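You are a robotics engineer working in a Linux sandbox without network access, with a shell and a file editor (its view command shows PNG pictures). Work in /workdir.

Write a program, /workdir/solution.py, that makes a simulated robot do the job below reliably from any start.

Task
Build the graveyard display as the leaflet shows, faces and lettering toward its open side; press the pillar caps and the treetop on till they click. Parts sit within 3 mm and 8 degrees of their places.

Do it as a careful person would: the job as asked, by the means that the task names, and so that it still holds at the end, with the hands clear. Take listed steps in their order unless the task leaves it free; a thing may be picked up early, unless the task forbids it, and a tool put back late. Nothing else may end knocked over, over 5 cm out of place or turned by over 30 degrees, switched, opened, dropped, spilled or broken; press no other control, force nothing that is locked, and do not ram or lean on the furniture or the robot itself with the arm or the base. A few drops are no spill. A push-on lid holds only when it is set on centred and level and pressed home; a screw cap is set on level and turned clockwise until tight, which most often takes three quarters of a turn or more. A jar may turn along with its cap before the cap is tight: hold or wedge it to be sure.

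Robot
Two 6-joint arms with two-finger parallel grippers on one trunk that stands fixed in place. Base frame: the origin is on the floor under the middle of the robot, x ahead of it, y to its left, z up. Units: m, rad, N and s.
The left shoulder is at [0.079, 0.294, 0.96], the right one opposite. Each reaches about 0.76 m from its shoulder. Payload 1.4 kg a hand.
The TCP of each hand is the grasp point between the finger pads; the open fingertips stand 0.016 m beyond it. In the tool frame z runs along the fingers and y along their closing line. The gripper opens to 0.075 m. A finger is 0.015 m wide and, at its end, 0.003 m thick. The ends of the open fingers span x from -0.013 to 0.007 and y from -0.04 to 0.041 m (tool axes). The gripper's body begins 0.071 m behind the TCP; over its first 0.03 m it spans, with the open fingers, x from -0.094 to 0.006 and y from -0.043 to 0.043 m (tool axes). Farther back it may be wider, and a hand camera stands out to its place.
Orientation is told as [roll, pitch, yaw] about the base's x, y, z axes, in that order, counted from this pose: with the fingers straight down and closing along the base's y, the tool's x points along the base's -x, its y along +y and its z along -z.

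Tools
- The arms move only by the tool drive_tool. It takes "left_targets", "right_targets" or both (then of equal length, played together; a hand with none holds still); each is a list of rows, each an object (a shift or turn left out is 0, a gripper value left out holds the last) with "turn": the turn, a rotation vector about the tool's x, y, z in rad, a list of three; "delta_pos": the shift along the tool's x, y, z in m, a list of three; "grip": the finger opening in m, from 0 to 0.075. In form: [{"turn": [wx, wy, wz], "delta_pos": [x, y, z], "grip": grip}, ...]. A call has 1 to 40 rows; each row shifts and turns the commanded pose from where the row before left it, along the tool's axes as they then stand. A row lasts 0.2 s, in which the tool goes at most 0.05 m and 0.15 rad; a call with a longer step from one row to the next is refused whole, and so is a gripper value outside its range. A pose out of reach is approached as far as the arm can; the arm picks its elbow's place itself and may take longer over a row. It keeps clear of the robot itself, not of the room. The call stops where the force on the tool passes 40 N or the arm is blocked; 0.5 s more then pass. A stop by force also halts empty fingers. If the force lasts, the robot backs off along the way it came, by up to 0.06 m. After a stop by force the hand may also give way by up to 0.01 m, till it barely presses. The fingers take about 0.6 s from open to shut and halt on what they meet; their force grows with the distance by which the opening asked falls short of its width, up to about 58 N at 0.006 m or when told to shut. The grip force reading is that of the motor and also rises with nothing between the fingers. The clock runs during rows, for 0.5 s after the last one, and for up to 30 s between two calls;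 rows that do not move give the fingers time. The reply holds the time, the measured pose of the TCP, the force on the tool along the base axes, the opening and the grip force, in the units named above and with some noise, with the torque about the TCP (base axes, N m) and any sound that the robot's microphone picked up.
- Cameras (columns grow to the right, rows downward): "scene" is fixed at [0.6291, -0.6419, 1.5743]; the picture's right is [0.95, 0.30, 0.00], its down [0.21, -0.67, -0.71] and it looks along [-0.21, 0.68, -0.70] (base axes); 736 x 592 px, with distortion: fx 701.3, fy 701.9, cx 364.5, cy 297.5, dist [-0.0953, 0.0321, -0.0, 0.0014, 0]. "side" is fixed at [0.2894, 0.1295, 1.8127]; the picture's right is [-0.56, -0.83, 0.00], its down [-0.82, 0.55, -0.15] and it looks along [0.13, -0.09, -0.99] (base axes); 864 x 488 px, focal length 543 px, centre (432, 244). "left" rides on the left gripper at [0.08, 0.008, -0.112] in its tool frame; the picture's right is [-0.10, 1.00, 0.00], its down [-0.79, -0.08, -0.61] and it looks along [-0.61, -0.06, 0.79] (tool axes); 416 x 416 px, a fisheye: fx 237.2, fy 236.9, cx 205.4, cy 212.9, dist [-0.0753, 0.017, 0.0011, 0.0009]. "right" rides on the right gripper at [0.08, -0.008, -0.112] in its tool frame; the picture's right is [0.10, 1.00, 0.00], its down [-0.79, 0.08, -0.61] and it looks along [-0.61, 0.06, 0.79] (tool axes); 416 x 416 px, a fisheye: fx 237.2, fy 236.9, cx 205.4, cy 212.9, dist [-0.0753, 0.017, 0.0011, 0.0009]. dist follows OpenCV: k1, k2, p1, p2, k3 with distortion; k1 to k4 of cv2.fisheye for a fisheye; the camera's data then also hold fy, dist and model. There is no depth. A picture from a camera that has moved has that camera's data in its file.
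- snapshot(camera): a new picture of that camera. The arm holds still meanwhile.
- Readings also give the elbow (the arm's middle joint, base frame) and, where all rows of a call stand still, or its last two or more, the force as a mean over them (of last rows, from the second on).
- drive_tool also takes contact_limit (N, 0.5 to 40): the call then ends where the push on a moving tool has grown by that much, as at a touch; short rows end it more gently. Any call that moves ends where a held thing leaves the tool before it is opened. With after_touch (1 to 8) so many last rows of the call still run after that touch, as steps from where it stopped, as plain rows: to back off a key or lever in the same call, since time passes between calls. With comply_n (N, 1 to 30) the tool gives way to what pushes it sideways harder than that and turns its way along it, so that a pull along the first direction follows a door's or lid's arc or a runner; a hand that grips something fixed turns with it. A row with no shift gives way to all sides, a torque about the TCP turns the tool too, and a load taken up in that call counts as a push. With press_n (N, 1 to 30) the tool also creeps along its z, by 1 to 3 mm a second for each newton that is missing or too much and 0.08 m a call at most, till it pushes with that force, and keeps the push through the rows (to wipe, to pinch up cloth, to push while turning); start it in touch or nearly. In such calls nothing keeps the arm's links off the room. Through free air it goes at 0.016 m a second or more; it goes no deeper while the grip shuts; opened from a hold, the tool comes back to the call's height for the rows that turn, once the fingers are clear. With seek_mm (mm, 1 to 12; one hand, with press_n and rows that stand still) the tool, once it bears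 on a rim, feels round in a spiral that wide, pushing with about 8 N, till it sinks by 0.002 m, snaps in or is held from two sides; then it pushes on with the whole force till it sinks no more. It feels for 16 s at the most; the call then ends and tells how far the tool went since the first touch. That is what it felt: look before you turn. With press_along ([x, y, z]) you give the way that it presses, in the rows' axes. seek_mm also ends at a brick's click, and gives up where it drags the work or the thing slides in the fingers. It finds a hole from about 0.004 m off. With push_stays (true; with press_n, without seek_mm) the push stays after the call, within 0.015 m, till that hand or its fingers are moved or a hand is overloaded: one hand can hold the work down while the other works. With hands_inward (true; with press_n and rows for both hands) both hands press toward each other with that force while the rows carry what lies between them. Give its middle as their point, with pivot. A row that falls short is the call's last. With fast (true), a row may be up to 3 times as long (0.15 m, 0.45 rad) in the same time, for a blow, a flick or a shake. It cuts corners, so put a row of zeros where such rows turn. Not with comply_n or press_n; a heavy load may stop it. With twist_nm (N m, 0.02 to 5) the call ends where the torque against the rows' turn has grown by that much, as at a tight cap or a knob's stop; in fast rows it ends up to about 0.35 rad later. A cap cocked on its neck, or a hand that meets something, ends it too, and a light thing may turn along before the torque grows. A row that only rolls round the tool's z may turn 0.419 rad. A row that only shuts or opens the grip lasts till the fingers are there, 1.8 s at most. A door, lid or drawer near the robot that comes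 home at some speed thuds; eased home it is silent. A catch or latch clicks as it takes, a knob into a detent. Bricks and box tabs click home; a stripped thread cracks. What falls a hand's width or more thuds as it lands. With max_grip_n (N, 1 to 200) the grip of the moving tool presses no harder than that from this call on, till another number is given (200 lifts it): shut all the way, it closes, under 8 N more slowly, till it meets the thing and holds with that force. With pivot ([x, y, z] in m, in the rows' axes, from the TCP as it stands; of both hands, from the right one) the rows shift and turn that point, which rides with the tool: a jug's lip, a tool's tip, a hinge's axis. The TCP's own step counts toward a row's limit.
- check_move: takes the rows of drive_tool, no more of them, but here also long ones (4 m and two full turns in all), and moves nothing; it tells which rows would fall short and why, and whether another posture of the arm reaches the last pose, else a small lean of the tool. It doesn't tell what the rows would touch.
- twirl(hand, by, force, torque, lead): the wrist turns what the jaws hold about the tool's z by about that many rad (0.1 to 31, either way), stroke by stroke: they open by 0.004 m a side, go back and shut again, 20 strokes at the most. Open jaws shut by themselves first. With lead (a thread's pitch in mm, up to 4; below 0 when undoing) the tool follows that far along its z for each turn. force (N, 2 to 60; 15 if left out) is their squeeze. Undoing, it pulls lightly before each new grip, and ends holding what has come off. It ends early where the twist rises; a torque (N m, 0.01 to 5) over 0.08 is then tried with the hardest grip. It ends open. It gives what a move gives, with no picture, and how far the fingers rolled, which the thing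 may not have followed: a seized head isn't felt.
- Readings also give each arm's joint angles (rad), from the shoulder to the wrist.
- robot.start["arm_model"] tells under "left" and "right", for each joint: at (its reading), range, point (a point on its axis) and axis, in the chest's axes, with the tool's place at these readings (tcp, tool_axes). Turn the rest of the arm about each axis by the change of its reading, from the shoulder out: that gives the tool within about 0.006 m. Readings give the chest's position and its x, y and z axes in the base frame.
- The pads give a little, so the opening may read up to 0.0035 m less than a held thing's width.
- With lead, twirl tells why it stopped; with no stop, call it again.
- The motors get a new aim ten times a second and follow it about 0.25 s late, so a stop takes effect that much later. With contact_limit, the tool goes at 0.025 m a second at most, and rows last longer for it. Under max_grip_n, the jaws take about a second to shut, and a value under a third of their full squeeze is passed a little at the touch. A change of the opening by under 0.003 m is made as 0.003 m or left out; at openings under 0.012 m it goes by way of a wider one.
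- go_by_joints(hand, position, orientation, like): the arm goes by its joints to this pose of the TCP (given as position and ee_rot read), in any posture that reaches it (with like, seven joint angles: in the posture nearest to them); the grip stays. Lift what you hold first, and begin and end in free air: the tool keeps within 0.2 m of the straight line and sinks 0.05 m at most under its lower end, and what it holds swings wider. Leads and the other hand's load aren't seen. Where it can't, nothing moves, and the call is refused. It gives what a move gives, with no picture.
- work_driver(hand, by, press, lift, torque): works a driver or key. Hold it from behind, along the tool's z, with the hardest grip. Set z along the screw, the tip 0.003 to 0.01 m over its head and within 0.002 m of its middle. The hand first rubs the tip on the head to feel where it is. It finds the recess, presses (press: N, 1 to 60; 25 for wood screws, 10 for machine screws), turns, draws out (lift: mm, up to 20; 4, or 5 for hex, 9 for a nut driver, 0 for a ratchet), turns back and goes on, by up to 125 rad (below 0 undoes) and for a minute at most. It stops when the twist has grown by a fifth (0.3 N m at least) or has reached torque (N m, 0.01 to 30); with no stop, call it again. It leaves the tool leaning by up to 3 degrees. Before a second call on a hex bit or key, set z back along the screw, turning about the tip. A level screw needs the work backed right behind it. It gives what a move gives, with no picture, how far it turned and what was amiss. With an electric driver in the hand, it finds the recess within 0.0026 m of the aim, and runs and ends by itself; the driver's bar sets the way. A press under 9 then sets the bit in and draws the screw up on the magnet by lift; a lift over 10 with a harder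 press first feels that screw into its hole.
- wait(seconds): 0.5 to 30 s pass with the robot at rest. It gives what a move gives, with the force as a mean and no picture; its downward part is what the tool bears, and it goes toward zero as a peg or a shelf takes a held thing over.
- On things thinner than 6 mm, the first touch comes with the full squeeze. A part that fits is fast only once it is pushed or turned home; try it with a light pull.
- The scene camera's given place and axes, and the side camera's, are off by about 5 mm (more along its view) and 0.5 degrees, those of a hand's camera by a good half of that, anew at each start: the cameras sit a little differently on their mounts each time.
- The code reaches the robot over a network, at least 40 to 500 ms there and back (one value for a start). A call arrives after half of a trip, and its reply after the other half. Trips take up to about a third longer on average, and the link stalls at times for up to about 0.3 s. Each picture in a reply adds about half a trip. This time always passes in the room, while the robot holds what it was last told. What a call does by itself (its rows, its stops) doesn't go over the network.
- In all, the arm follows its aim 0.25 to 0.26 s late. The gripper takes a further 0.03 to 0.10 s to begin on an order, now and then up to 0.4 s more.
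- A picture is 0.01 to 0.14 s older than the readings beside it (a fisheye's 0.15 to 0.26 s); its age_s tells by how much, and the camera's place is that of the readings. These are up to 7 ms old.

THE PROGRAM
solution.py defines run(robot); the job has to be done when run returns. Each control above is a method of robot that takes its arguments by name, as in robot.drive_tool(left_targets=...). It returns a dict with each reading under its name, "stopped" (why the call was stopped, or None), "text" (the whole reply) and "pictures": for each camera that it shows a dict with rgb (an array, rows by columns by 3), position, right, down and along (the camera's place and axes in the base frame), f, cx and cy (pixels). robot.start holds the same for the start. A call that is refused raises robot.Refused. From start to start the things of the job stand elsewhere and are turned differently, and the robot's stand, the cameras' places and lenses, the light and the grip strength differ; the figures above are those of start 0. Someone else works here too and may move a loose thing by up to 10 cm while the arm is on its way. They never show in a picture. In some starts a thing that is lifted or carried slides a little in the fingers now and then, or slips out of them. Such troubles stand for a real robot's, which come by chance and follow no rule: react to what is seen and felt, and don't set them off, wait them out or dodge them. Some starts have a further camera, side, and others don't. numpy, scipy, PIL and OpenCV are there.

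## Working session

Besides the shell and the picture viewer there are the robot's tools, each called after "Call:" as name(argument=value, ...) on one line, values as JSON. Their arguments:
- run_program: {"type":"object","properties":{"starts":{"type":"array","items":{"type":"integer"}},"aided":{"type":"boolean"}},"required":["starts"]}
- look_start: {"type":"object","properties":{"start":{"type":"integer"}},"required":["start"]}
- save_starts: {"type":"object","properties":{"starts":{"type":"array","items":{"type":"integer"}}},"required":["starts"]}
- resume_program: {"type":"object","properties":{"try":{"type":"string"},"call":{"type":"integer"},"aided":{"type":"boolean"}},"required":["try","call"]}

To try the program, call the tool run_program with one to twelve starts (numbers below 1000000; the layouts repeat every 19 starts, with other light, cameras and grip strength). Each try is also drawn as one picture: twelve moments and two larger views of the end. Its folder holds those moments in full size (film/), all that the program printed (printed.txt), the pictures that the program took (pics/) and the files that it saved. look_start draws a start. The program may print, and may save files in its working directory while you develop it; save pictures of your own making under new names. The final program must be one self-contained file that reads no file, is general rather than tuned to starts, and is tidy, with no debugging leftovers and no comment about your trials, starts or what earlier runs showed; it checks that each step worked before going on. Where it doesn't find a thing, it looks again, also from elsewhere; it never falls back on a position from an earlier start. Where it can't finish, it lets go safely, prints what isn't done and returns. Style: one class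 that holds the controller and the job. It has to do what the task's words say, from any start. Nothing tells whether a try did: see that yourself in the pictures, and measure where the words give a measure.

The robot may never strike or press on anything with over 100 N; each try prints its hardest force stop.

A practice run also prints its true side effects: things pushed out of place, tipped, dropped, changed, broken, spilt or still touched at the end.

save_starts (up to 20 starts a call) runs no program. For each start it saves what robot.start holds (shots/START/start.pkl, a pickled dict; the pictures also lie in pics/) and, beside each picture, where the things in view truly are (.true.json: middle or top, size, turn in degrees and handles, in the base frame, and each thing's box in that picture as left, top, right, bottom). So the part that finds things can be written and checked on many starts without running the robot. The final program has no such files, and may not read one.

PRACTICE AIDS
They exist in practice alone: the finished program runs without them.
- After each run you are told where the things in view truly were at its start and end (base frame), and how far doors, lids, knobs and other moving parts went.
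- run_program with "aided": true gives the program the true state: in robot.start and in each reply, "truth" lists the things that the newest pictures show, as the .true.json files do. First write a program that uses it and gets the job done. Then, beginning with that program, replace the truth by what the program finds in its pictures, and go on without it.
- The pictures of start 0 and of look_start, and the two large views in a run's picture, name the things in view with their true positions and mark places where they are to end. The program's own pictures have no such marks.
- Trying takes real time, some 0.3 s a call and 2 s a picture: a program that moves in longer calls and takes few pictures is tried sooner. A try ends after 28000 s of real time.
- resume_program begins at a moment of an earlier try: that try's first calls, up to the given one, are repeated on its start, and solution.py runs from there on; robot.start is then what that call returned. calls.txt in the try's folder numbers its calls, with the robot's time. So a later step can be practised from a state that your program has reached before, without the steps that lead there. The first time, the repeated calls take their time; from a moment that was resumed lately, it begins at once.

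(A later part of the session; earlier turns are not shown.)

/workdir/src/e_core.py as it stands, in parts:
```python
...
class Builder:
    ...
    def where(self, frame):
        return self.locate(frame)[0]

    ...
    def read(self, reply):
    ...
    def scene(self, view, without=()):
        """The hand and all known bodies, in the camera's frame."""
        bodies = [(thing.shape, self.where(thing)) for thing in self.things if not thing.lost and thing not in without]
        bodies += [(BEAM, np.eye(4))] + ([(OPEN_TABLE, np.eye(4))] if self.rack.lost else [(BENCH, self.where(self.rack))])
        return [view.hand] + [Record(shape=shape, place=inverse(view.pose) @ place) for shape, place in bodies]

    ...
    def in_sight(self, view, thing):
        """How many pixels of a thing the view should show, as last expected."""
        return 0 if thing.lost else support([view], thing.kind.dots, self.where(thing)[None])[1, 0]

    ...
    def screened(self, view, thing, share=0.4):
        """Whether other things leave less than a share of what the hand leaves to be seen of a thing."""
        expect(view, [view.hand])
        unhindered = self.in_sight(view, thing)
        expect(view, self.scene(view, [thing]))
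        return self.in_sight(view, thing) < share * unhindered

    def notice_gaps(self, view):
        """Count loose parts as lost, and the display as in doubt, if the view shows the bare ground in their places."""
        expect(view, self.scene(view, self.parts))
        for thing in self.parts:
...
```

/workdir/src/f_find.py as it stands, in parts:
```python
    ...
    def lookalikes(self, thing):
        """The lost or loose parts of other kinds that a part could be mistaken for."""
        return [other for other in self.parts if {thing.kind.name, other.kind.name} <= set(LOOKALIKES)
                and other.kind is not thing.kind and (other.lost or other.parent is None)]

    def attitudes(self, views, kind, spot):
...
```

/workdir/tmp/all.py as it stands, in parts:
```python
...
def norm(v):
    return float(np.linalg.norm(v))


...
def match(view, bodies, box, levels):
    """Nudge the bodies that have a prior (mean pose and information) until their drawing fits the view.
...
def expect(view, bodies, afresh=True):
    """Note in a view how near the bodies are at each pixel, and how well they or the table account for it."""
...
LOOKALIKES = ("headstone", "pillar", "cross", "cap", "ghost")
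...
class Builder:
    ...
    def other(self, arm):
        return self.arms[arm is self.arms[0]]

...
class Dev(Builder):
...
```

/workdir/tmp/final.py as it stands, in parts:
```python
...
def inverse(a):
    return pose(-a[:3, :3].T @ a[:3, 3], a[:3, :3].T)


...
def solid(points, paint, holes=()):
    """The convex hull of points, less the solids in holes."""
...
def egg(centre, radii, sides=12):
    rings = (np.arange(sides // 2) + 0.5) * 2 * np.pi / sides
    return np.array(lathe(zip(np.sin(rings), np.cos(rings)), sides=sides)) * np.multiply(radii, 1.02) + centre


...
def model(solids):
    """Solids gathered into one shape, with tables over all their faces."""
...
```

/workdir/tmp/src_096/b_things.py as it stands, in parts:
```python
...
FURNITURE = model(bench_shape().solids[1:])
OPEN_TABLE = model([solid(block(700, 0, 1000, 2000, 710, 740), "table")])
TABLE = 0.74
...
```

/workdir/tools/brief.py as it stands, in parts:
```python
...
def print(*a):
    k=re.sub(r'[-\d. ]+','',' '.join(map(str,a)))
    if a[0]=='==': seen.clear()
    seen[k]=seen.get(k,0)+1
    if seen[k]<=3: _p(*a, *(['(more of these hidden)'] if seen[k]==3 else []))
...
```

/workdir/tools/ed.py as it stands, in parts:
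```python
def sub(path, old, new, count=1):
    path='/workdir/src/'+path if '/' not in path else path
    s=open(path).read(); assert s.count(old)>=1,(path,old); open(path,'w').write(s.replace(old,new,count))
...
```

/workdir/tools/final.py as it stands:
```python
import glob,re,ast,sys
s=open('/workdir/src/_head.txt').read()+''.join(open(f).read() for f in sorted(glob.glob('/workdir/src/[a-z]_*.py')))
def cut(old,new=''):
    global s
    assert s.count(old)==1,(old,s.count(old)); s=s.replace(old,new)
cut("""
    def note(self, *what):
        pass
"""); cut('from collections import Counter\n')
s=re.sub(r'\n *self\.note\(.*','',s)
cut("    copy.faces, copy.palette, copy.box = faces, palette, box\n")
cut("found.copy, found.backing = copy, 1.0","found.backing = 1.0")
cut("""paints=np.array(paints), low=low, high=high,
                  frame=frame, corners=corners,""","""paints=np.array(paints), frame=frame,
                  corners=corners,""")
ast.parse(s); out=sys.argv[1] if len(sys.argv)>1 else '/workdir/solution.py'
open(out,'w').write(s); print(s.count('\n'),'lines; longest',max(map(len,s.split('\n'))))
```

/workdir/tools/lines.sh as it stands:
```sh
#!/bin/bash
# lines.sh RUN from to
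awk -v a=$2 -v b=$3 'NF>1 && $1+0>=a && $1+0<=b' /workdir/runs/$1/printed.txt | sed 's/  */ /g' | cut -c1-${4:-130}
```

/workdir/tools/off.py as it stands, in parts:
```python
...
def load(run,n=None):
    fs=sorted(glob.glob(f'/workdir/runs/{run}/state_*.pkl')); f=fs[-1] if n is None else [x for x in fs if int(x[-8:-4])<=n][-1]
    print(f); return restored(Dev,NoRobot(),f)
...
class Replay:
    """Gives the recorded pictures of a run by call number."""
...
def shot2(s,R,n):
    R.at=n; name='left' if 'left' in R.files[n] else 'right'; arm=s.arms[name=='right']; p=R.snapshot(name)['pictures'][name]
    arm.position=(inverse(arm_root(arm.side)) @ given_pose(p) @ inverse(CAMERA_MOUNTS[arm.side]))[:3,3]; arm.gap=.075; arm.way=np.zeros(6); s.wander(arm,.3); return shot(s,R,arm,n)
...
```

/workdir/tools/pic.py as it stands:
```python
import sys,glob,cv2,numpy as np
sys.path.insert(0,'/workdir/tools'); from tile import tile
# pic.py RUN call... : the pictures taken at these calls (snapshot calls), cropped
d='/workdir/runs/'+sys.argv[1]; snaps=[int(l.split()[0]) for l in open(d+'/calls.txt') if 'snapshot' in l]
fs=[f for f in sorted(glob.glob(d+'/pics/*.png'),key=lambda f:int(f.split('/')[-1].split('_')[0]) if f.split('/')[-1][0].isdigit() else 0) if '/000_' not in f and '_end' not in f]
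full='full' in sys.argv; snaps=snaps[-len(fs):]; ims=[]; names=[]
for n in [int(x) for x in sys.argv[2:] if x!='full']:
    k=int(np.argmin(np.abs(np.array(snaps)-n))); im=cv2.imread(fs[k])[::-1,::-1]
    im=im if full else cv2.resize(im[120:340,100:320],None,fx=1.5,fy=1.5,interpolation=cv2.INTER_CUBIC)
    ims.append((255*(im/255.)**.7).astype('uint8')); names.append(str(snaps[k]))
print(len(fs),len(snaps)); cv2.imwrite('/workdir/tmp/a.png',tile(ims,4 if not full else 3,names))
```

View /workdir/tmp/a.png

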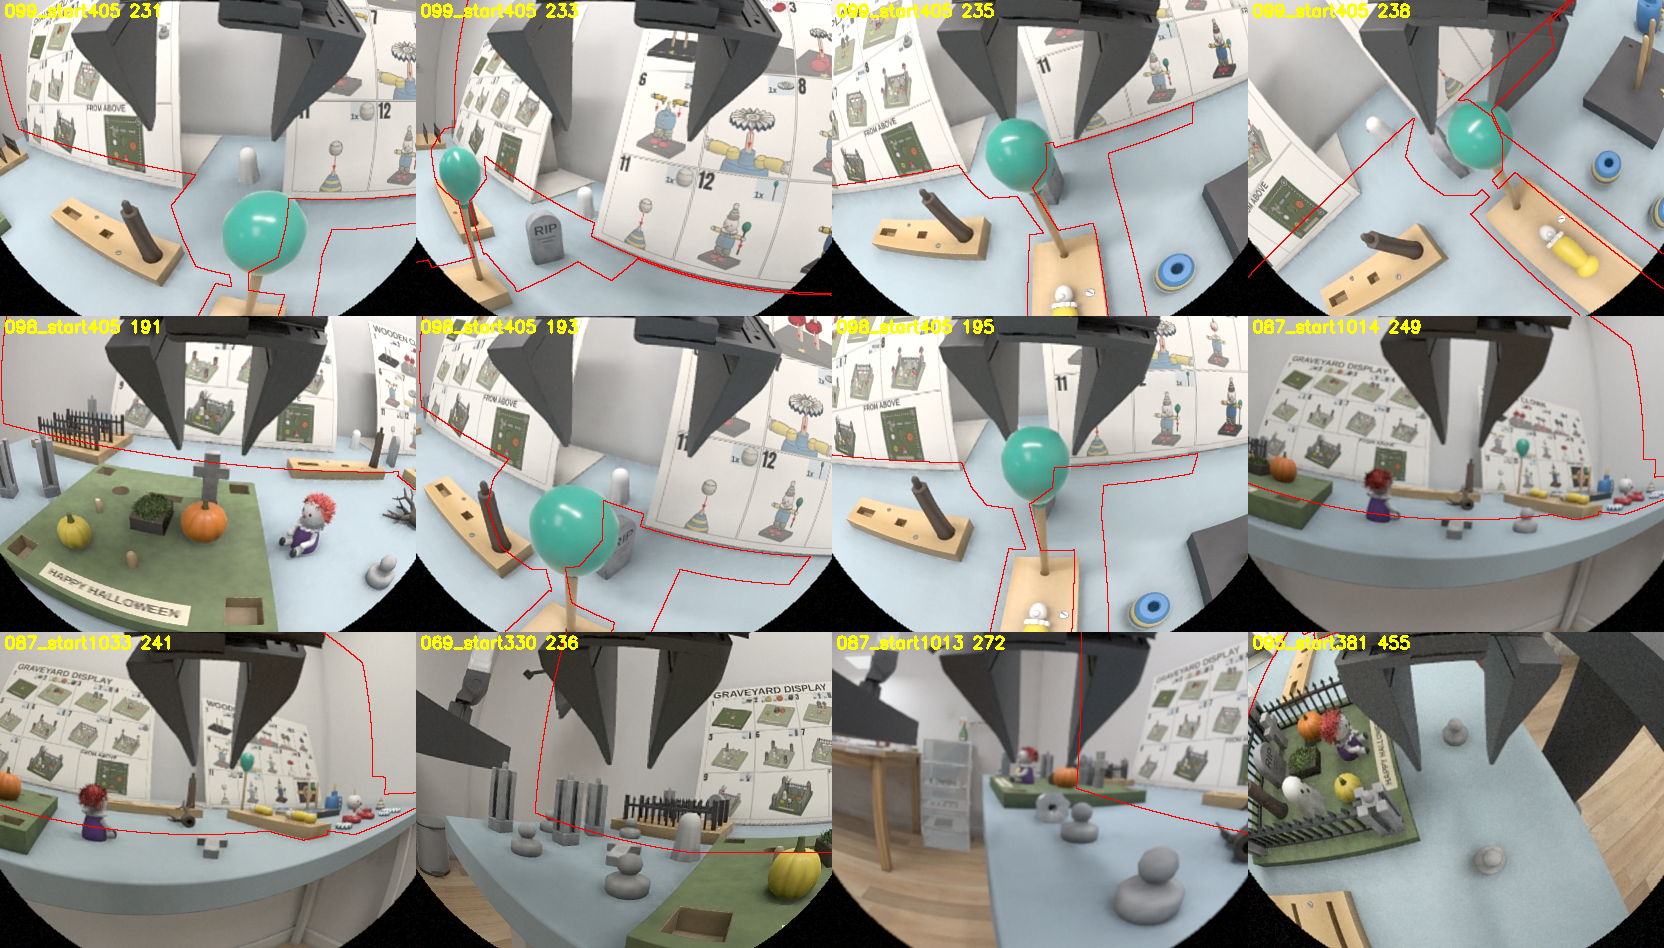

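```bash
cd /workdir && grep -n "screened(" src/*.py | cut -c1-170; PYTHONPATH=tools python - <<'E'
from ed import *
sub('src/e_core.py','''        """Whether other things leave less than a share of what the hand leaves to be seen of a thing."""
        expect(view, [view.hand])
        unhindered = self.in_sight(view, thing)
        expect(view, self.scene(view, [thing]))
        return self.in_sight(view, thing) < share * unhindered
''','''        """Whether other things leave less than a share of what the hand leaves to be seen of a thing.

        Furniture is known too roughly for a fit to allow for it, so less of that is borne."""
        shown = []
        for bodies in ([view.hand], self.scene(view, self.things), self.scene(view, [thing])):
            expect(view, bodies)
            shown.append(self.in_sight(view, thing))
        return shown[1] < 0.7 * shown[0] or shown[2] < share * shown[0]
''')
sub('src/f_find.py','''        """The lost or loose parts of other kinds that a part could be mistaken for."""
        return [other for other in self.parts if {thing.kind.name, other.kind.name} <= set(LOOKALIKES)
                and other.kind is not thing.kind and (other.lost or other.parent is None)]
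''','''        """The parts of other kinds, neither held nor built in, that a part could be mistaken for."""
        return [other for other in self.parts if {thing.kind.name, other.kind.name} <= set(LOOKALIKES)
                and other.kind is not thing.kind and (other.lost or other.parent in (None, self.stand))]
''')
E
cat > tmp/t504.py <<'E'
exec(open('/workdir/tools/off.py').read())
import io,contextlib,re
os.chdir('/workdir/tmp/out'); Dev.pics=False
# share of the target that furniture leaves, in the last look before each pinch
out=[]
for run in sys.argv[1:]:
    L=open(f'/workdir/runs/{run}/printed.txt').read().split('\n'); R=Replay(run)
    for l in L:
        m=re.match(r'(\d+) PLAN t\d+ cpu\d+ (.*?) \[(.*?) (.*?)\] (left|right)',l)
        if not m: continue
        n=int(m[1]); k=min([x for x in R.files if x>n],default=None)
        if k is None: continue
        with contextlib.redirect_stdout(io.StringIO()): s=load(run,n)
        if any(a.held for a in s.arms): continue
        t=min([t for t in s.parts if not t.lost],key=lambda t:norm(s.where(t)[:2,3]*1e3-[float(m[3]),float(m[4])])); v=shot2(s,R,k); sh=[]
        for b in ([v.hand],s.scene(v,s.things),s.scene(v,[t])): expect(v,b); sh.append(s.in_sight(v,t))
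        out.append(1)
        if sh[1]<.97*sh[0]: print(run,k,t.kind.name,np.round(np.array(sh)/sh[0],2),int(sh[0]))
print(len(out))
E
python tmp/t504.py 099_start405 098_start405 099_start404 095_start37{2,3,4,5,6,7,8,9} 095_start38{0,1,2,3} 087_start1014 087_start1013 087_start1009| cut -c1-100
```

```text
src/e_core.py:425:    def screened(self, view, thing, share=0.4):
src/f_find.py:365:            views += [view] * (not thing.lost and not self.screened(view, thing))
src/f_find.py:406:            if self.screened(view, thing):
src/f_find.py:426:        if thing.lost or not (self.screened(view, thing) or self.track(view, thing, slack)):
src/h_handle.py:201:        if self.screened(view, thing):
src/h_handle.py:208:        if not self.screened(view, thing, 0.8):
099_start405 235 headstone [1.   0.67 0.67] 1561
099_start405 238 headstone [1. 0. 0.] 673
098_start405 195 headstone [1.   0.36 0.36] 1450
095_start376 645 treetop [1.   0.72 0.72] 1320
087_start1013 194 headstone [1.   0.01 0.01] 1270
406
```

```bash
cd /workdir && tools/lines.sh 095_start376 641 650 150; tools/lines.sh 087_start1013 190 200 150; python tools/pic.py 095_start376 645 full
```

```text
642 plinth q0.32 s2.7 b0.50 
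642 cap q0.06 s1.4 b0.93 
642 PLACED front right cap [-0.3 -0.9 0.2 0.1 0.2 -0.5] True
642 PLAN t1373 cpu105 treetop [576.1 -300.4] right cost 4.5 to treetop tilts 33 51 w17 z4 lean False
644 lag [-2.1 9.3 6.2 19.1 -5.1 9.0] s121
645 treetop q0.37 s0.8 b0.86 
647 landed [-1.5 -0.0 -0.1 0.1 0.4 -0.3] [-1.5 -0.4 0.8]
648 grip 16.0 of 17.0, 57.4 N
650 treetop q0.46 s1.8 b1.00 held [-3.5 -0.0 13.2]
190 plinth q0.09 s1.1 b0.80 
190 cross q0.10 s2.4 b0.48 
190 PLACED cross [0.1 0.2 0.3 -1.0 0.3 -2.5] True
192 stand q0.15 s1.2 b0.72 
192 headstone q0.04 s1.2 b0.50 
192 signs headstone 180 0.60 -0.23
192 headstone q0.04 s0.4 b0.56 
192 FACED headstone -15.22
192 PLAN t438 cpu56 headstone [652.1 -230.2] right cost 8.7 to [519.2 -36.7] tilts 28 21 w10 z42 lean True
196 landed [0.9 -0.6 1.1 0.2 -0.2 0.2] [-3.4 0.1 -0.8]
197 grip 9.5 of 10.0, 24.9 N
174 174
```

View /workdir/tmp/a.png

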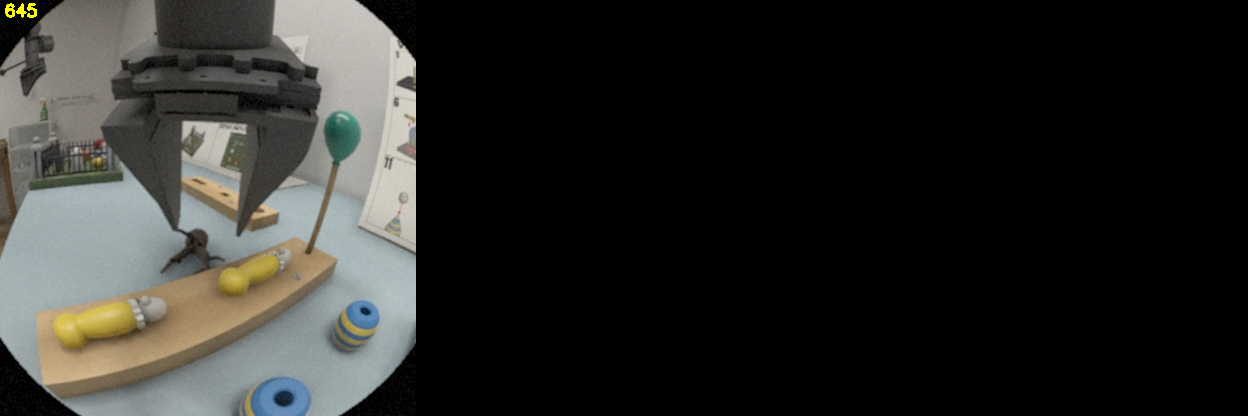

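```bash
cd /workdir && PYTHONPATH=tools python - <<'E'
from ed import *
sub('src/e_core.py','''        Furniture is known too roughly for a fit to allow for it, so less of that is borne."""
        shown = []
        for bodies in ([view.hand], self.scene(view, self.things), self.scene(view, [thing])):
''','''        The other kit's balloon is known too roughly for a fit to allow for it, so it may hide less."""
        balloon, shown = Record(shape=BALLOON, place=inverse(view.pose) @ self.where(self.rack)), []
        for bodies in ([view.hand], [view.hand, balloon], self.scene(view, [thing])):
''')
sub('src/b_things.py','OPEN_TABLE = ','BALLOON = model([solid(egg((533, -18, 106), (24, 24, 28), 8), "other")])\nOPEN_TABLE = ')
s=open('tmp/t504.py').read().replace('s.scene(v,s.things)','[v.hand,Record(shape=BALLOON,place=inverse(v.pose)@s.where(s.rack))]'); open('tmp/t504.py','w').write(s)
E
python tmp/t504.py 099_start405 098_start405 095_start376 087_start1013 069_start329 066_start310| cut -c1-100; python tools/final.py tmp/f.py; python tools/lint.py tmp/f.py | grep -v "unused local"; timeout 400 python tools/dry.py 6 | tail -2
```

```text
099_start405 235 headstone [1.   0.29 0.67] 1561
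099_start405 238 headstone [1. 0. 0.] 673
098_start405 195 headstone [1.   0.14 0.36] 1450
087_start1013 194 headstone [1.   0.04 0.01] 1270
069_start329 185 headstone [1.   0.13 0.06] 1228
066_start310 192 headstone [1.   0.24 0.35] 1360
133
3245 lines; longest 144
attributes read, never set: {'equations': 134, 'stop': 563, 'start': 1298, 'drive_tool': 1438, 'simplices': 140, 'wait': 1445}
attributes set, never read: []
functions never used: ['__init__', 'run']
globals never used: []
defined twice: []
The graveyard display is built.
fixed6 moves 26 drags 1 cpu 35 {} [('mound', 9), ('mound', 4), ('headstone', 11), ('ghost', 9), ('front right pillar', 4), ('treetop', 9), ('treetop', 5)]
```

```bash
cd /workdir && python tools/final.py && python tools/lint.py | tail -30 && cp solution.py tmp/final_100.py && wc -l solution.py
```

```text
3245 lines; longest 144
attributes read, never set: {'equations': 134, 'stop': 563, 'start': 1298, 'drive_tool': 1438, 'simplices': 140, 'wait': 1445}
attributes set, never read: []
functions never used: ['__init__', 'run']
unused local angles in lathe
unused local grow in lathe
unused local radii in treetop_shape
unused local up in make_palette
unused local total in support
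unused local pick in genexpr
unused local leans in grasp_table
unused local attitude in grasp_table
unused local step in glide
unused local axes in land
unused local share in land
unused local heading in watch_plinth
unused local middle in find_bench
unused local spreads in site_guesses
unused local covered in attitudes
unused local frames in arm_balls
unused local firmness in find_swing
unused local carriers in drag
globals never used: []
defined twice: []
3245 solution.py
```

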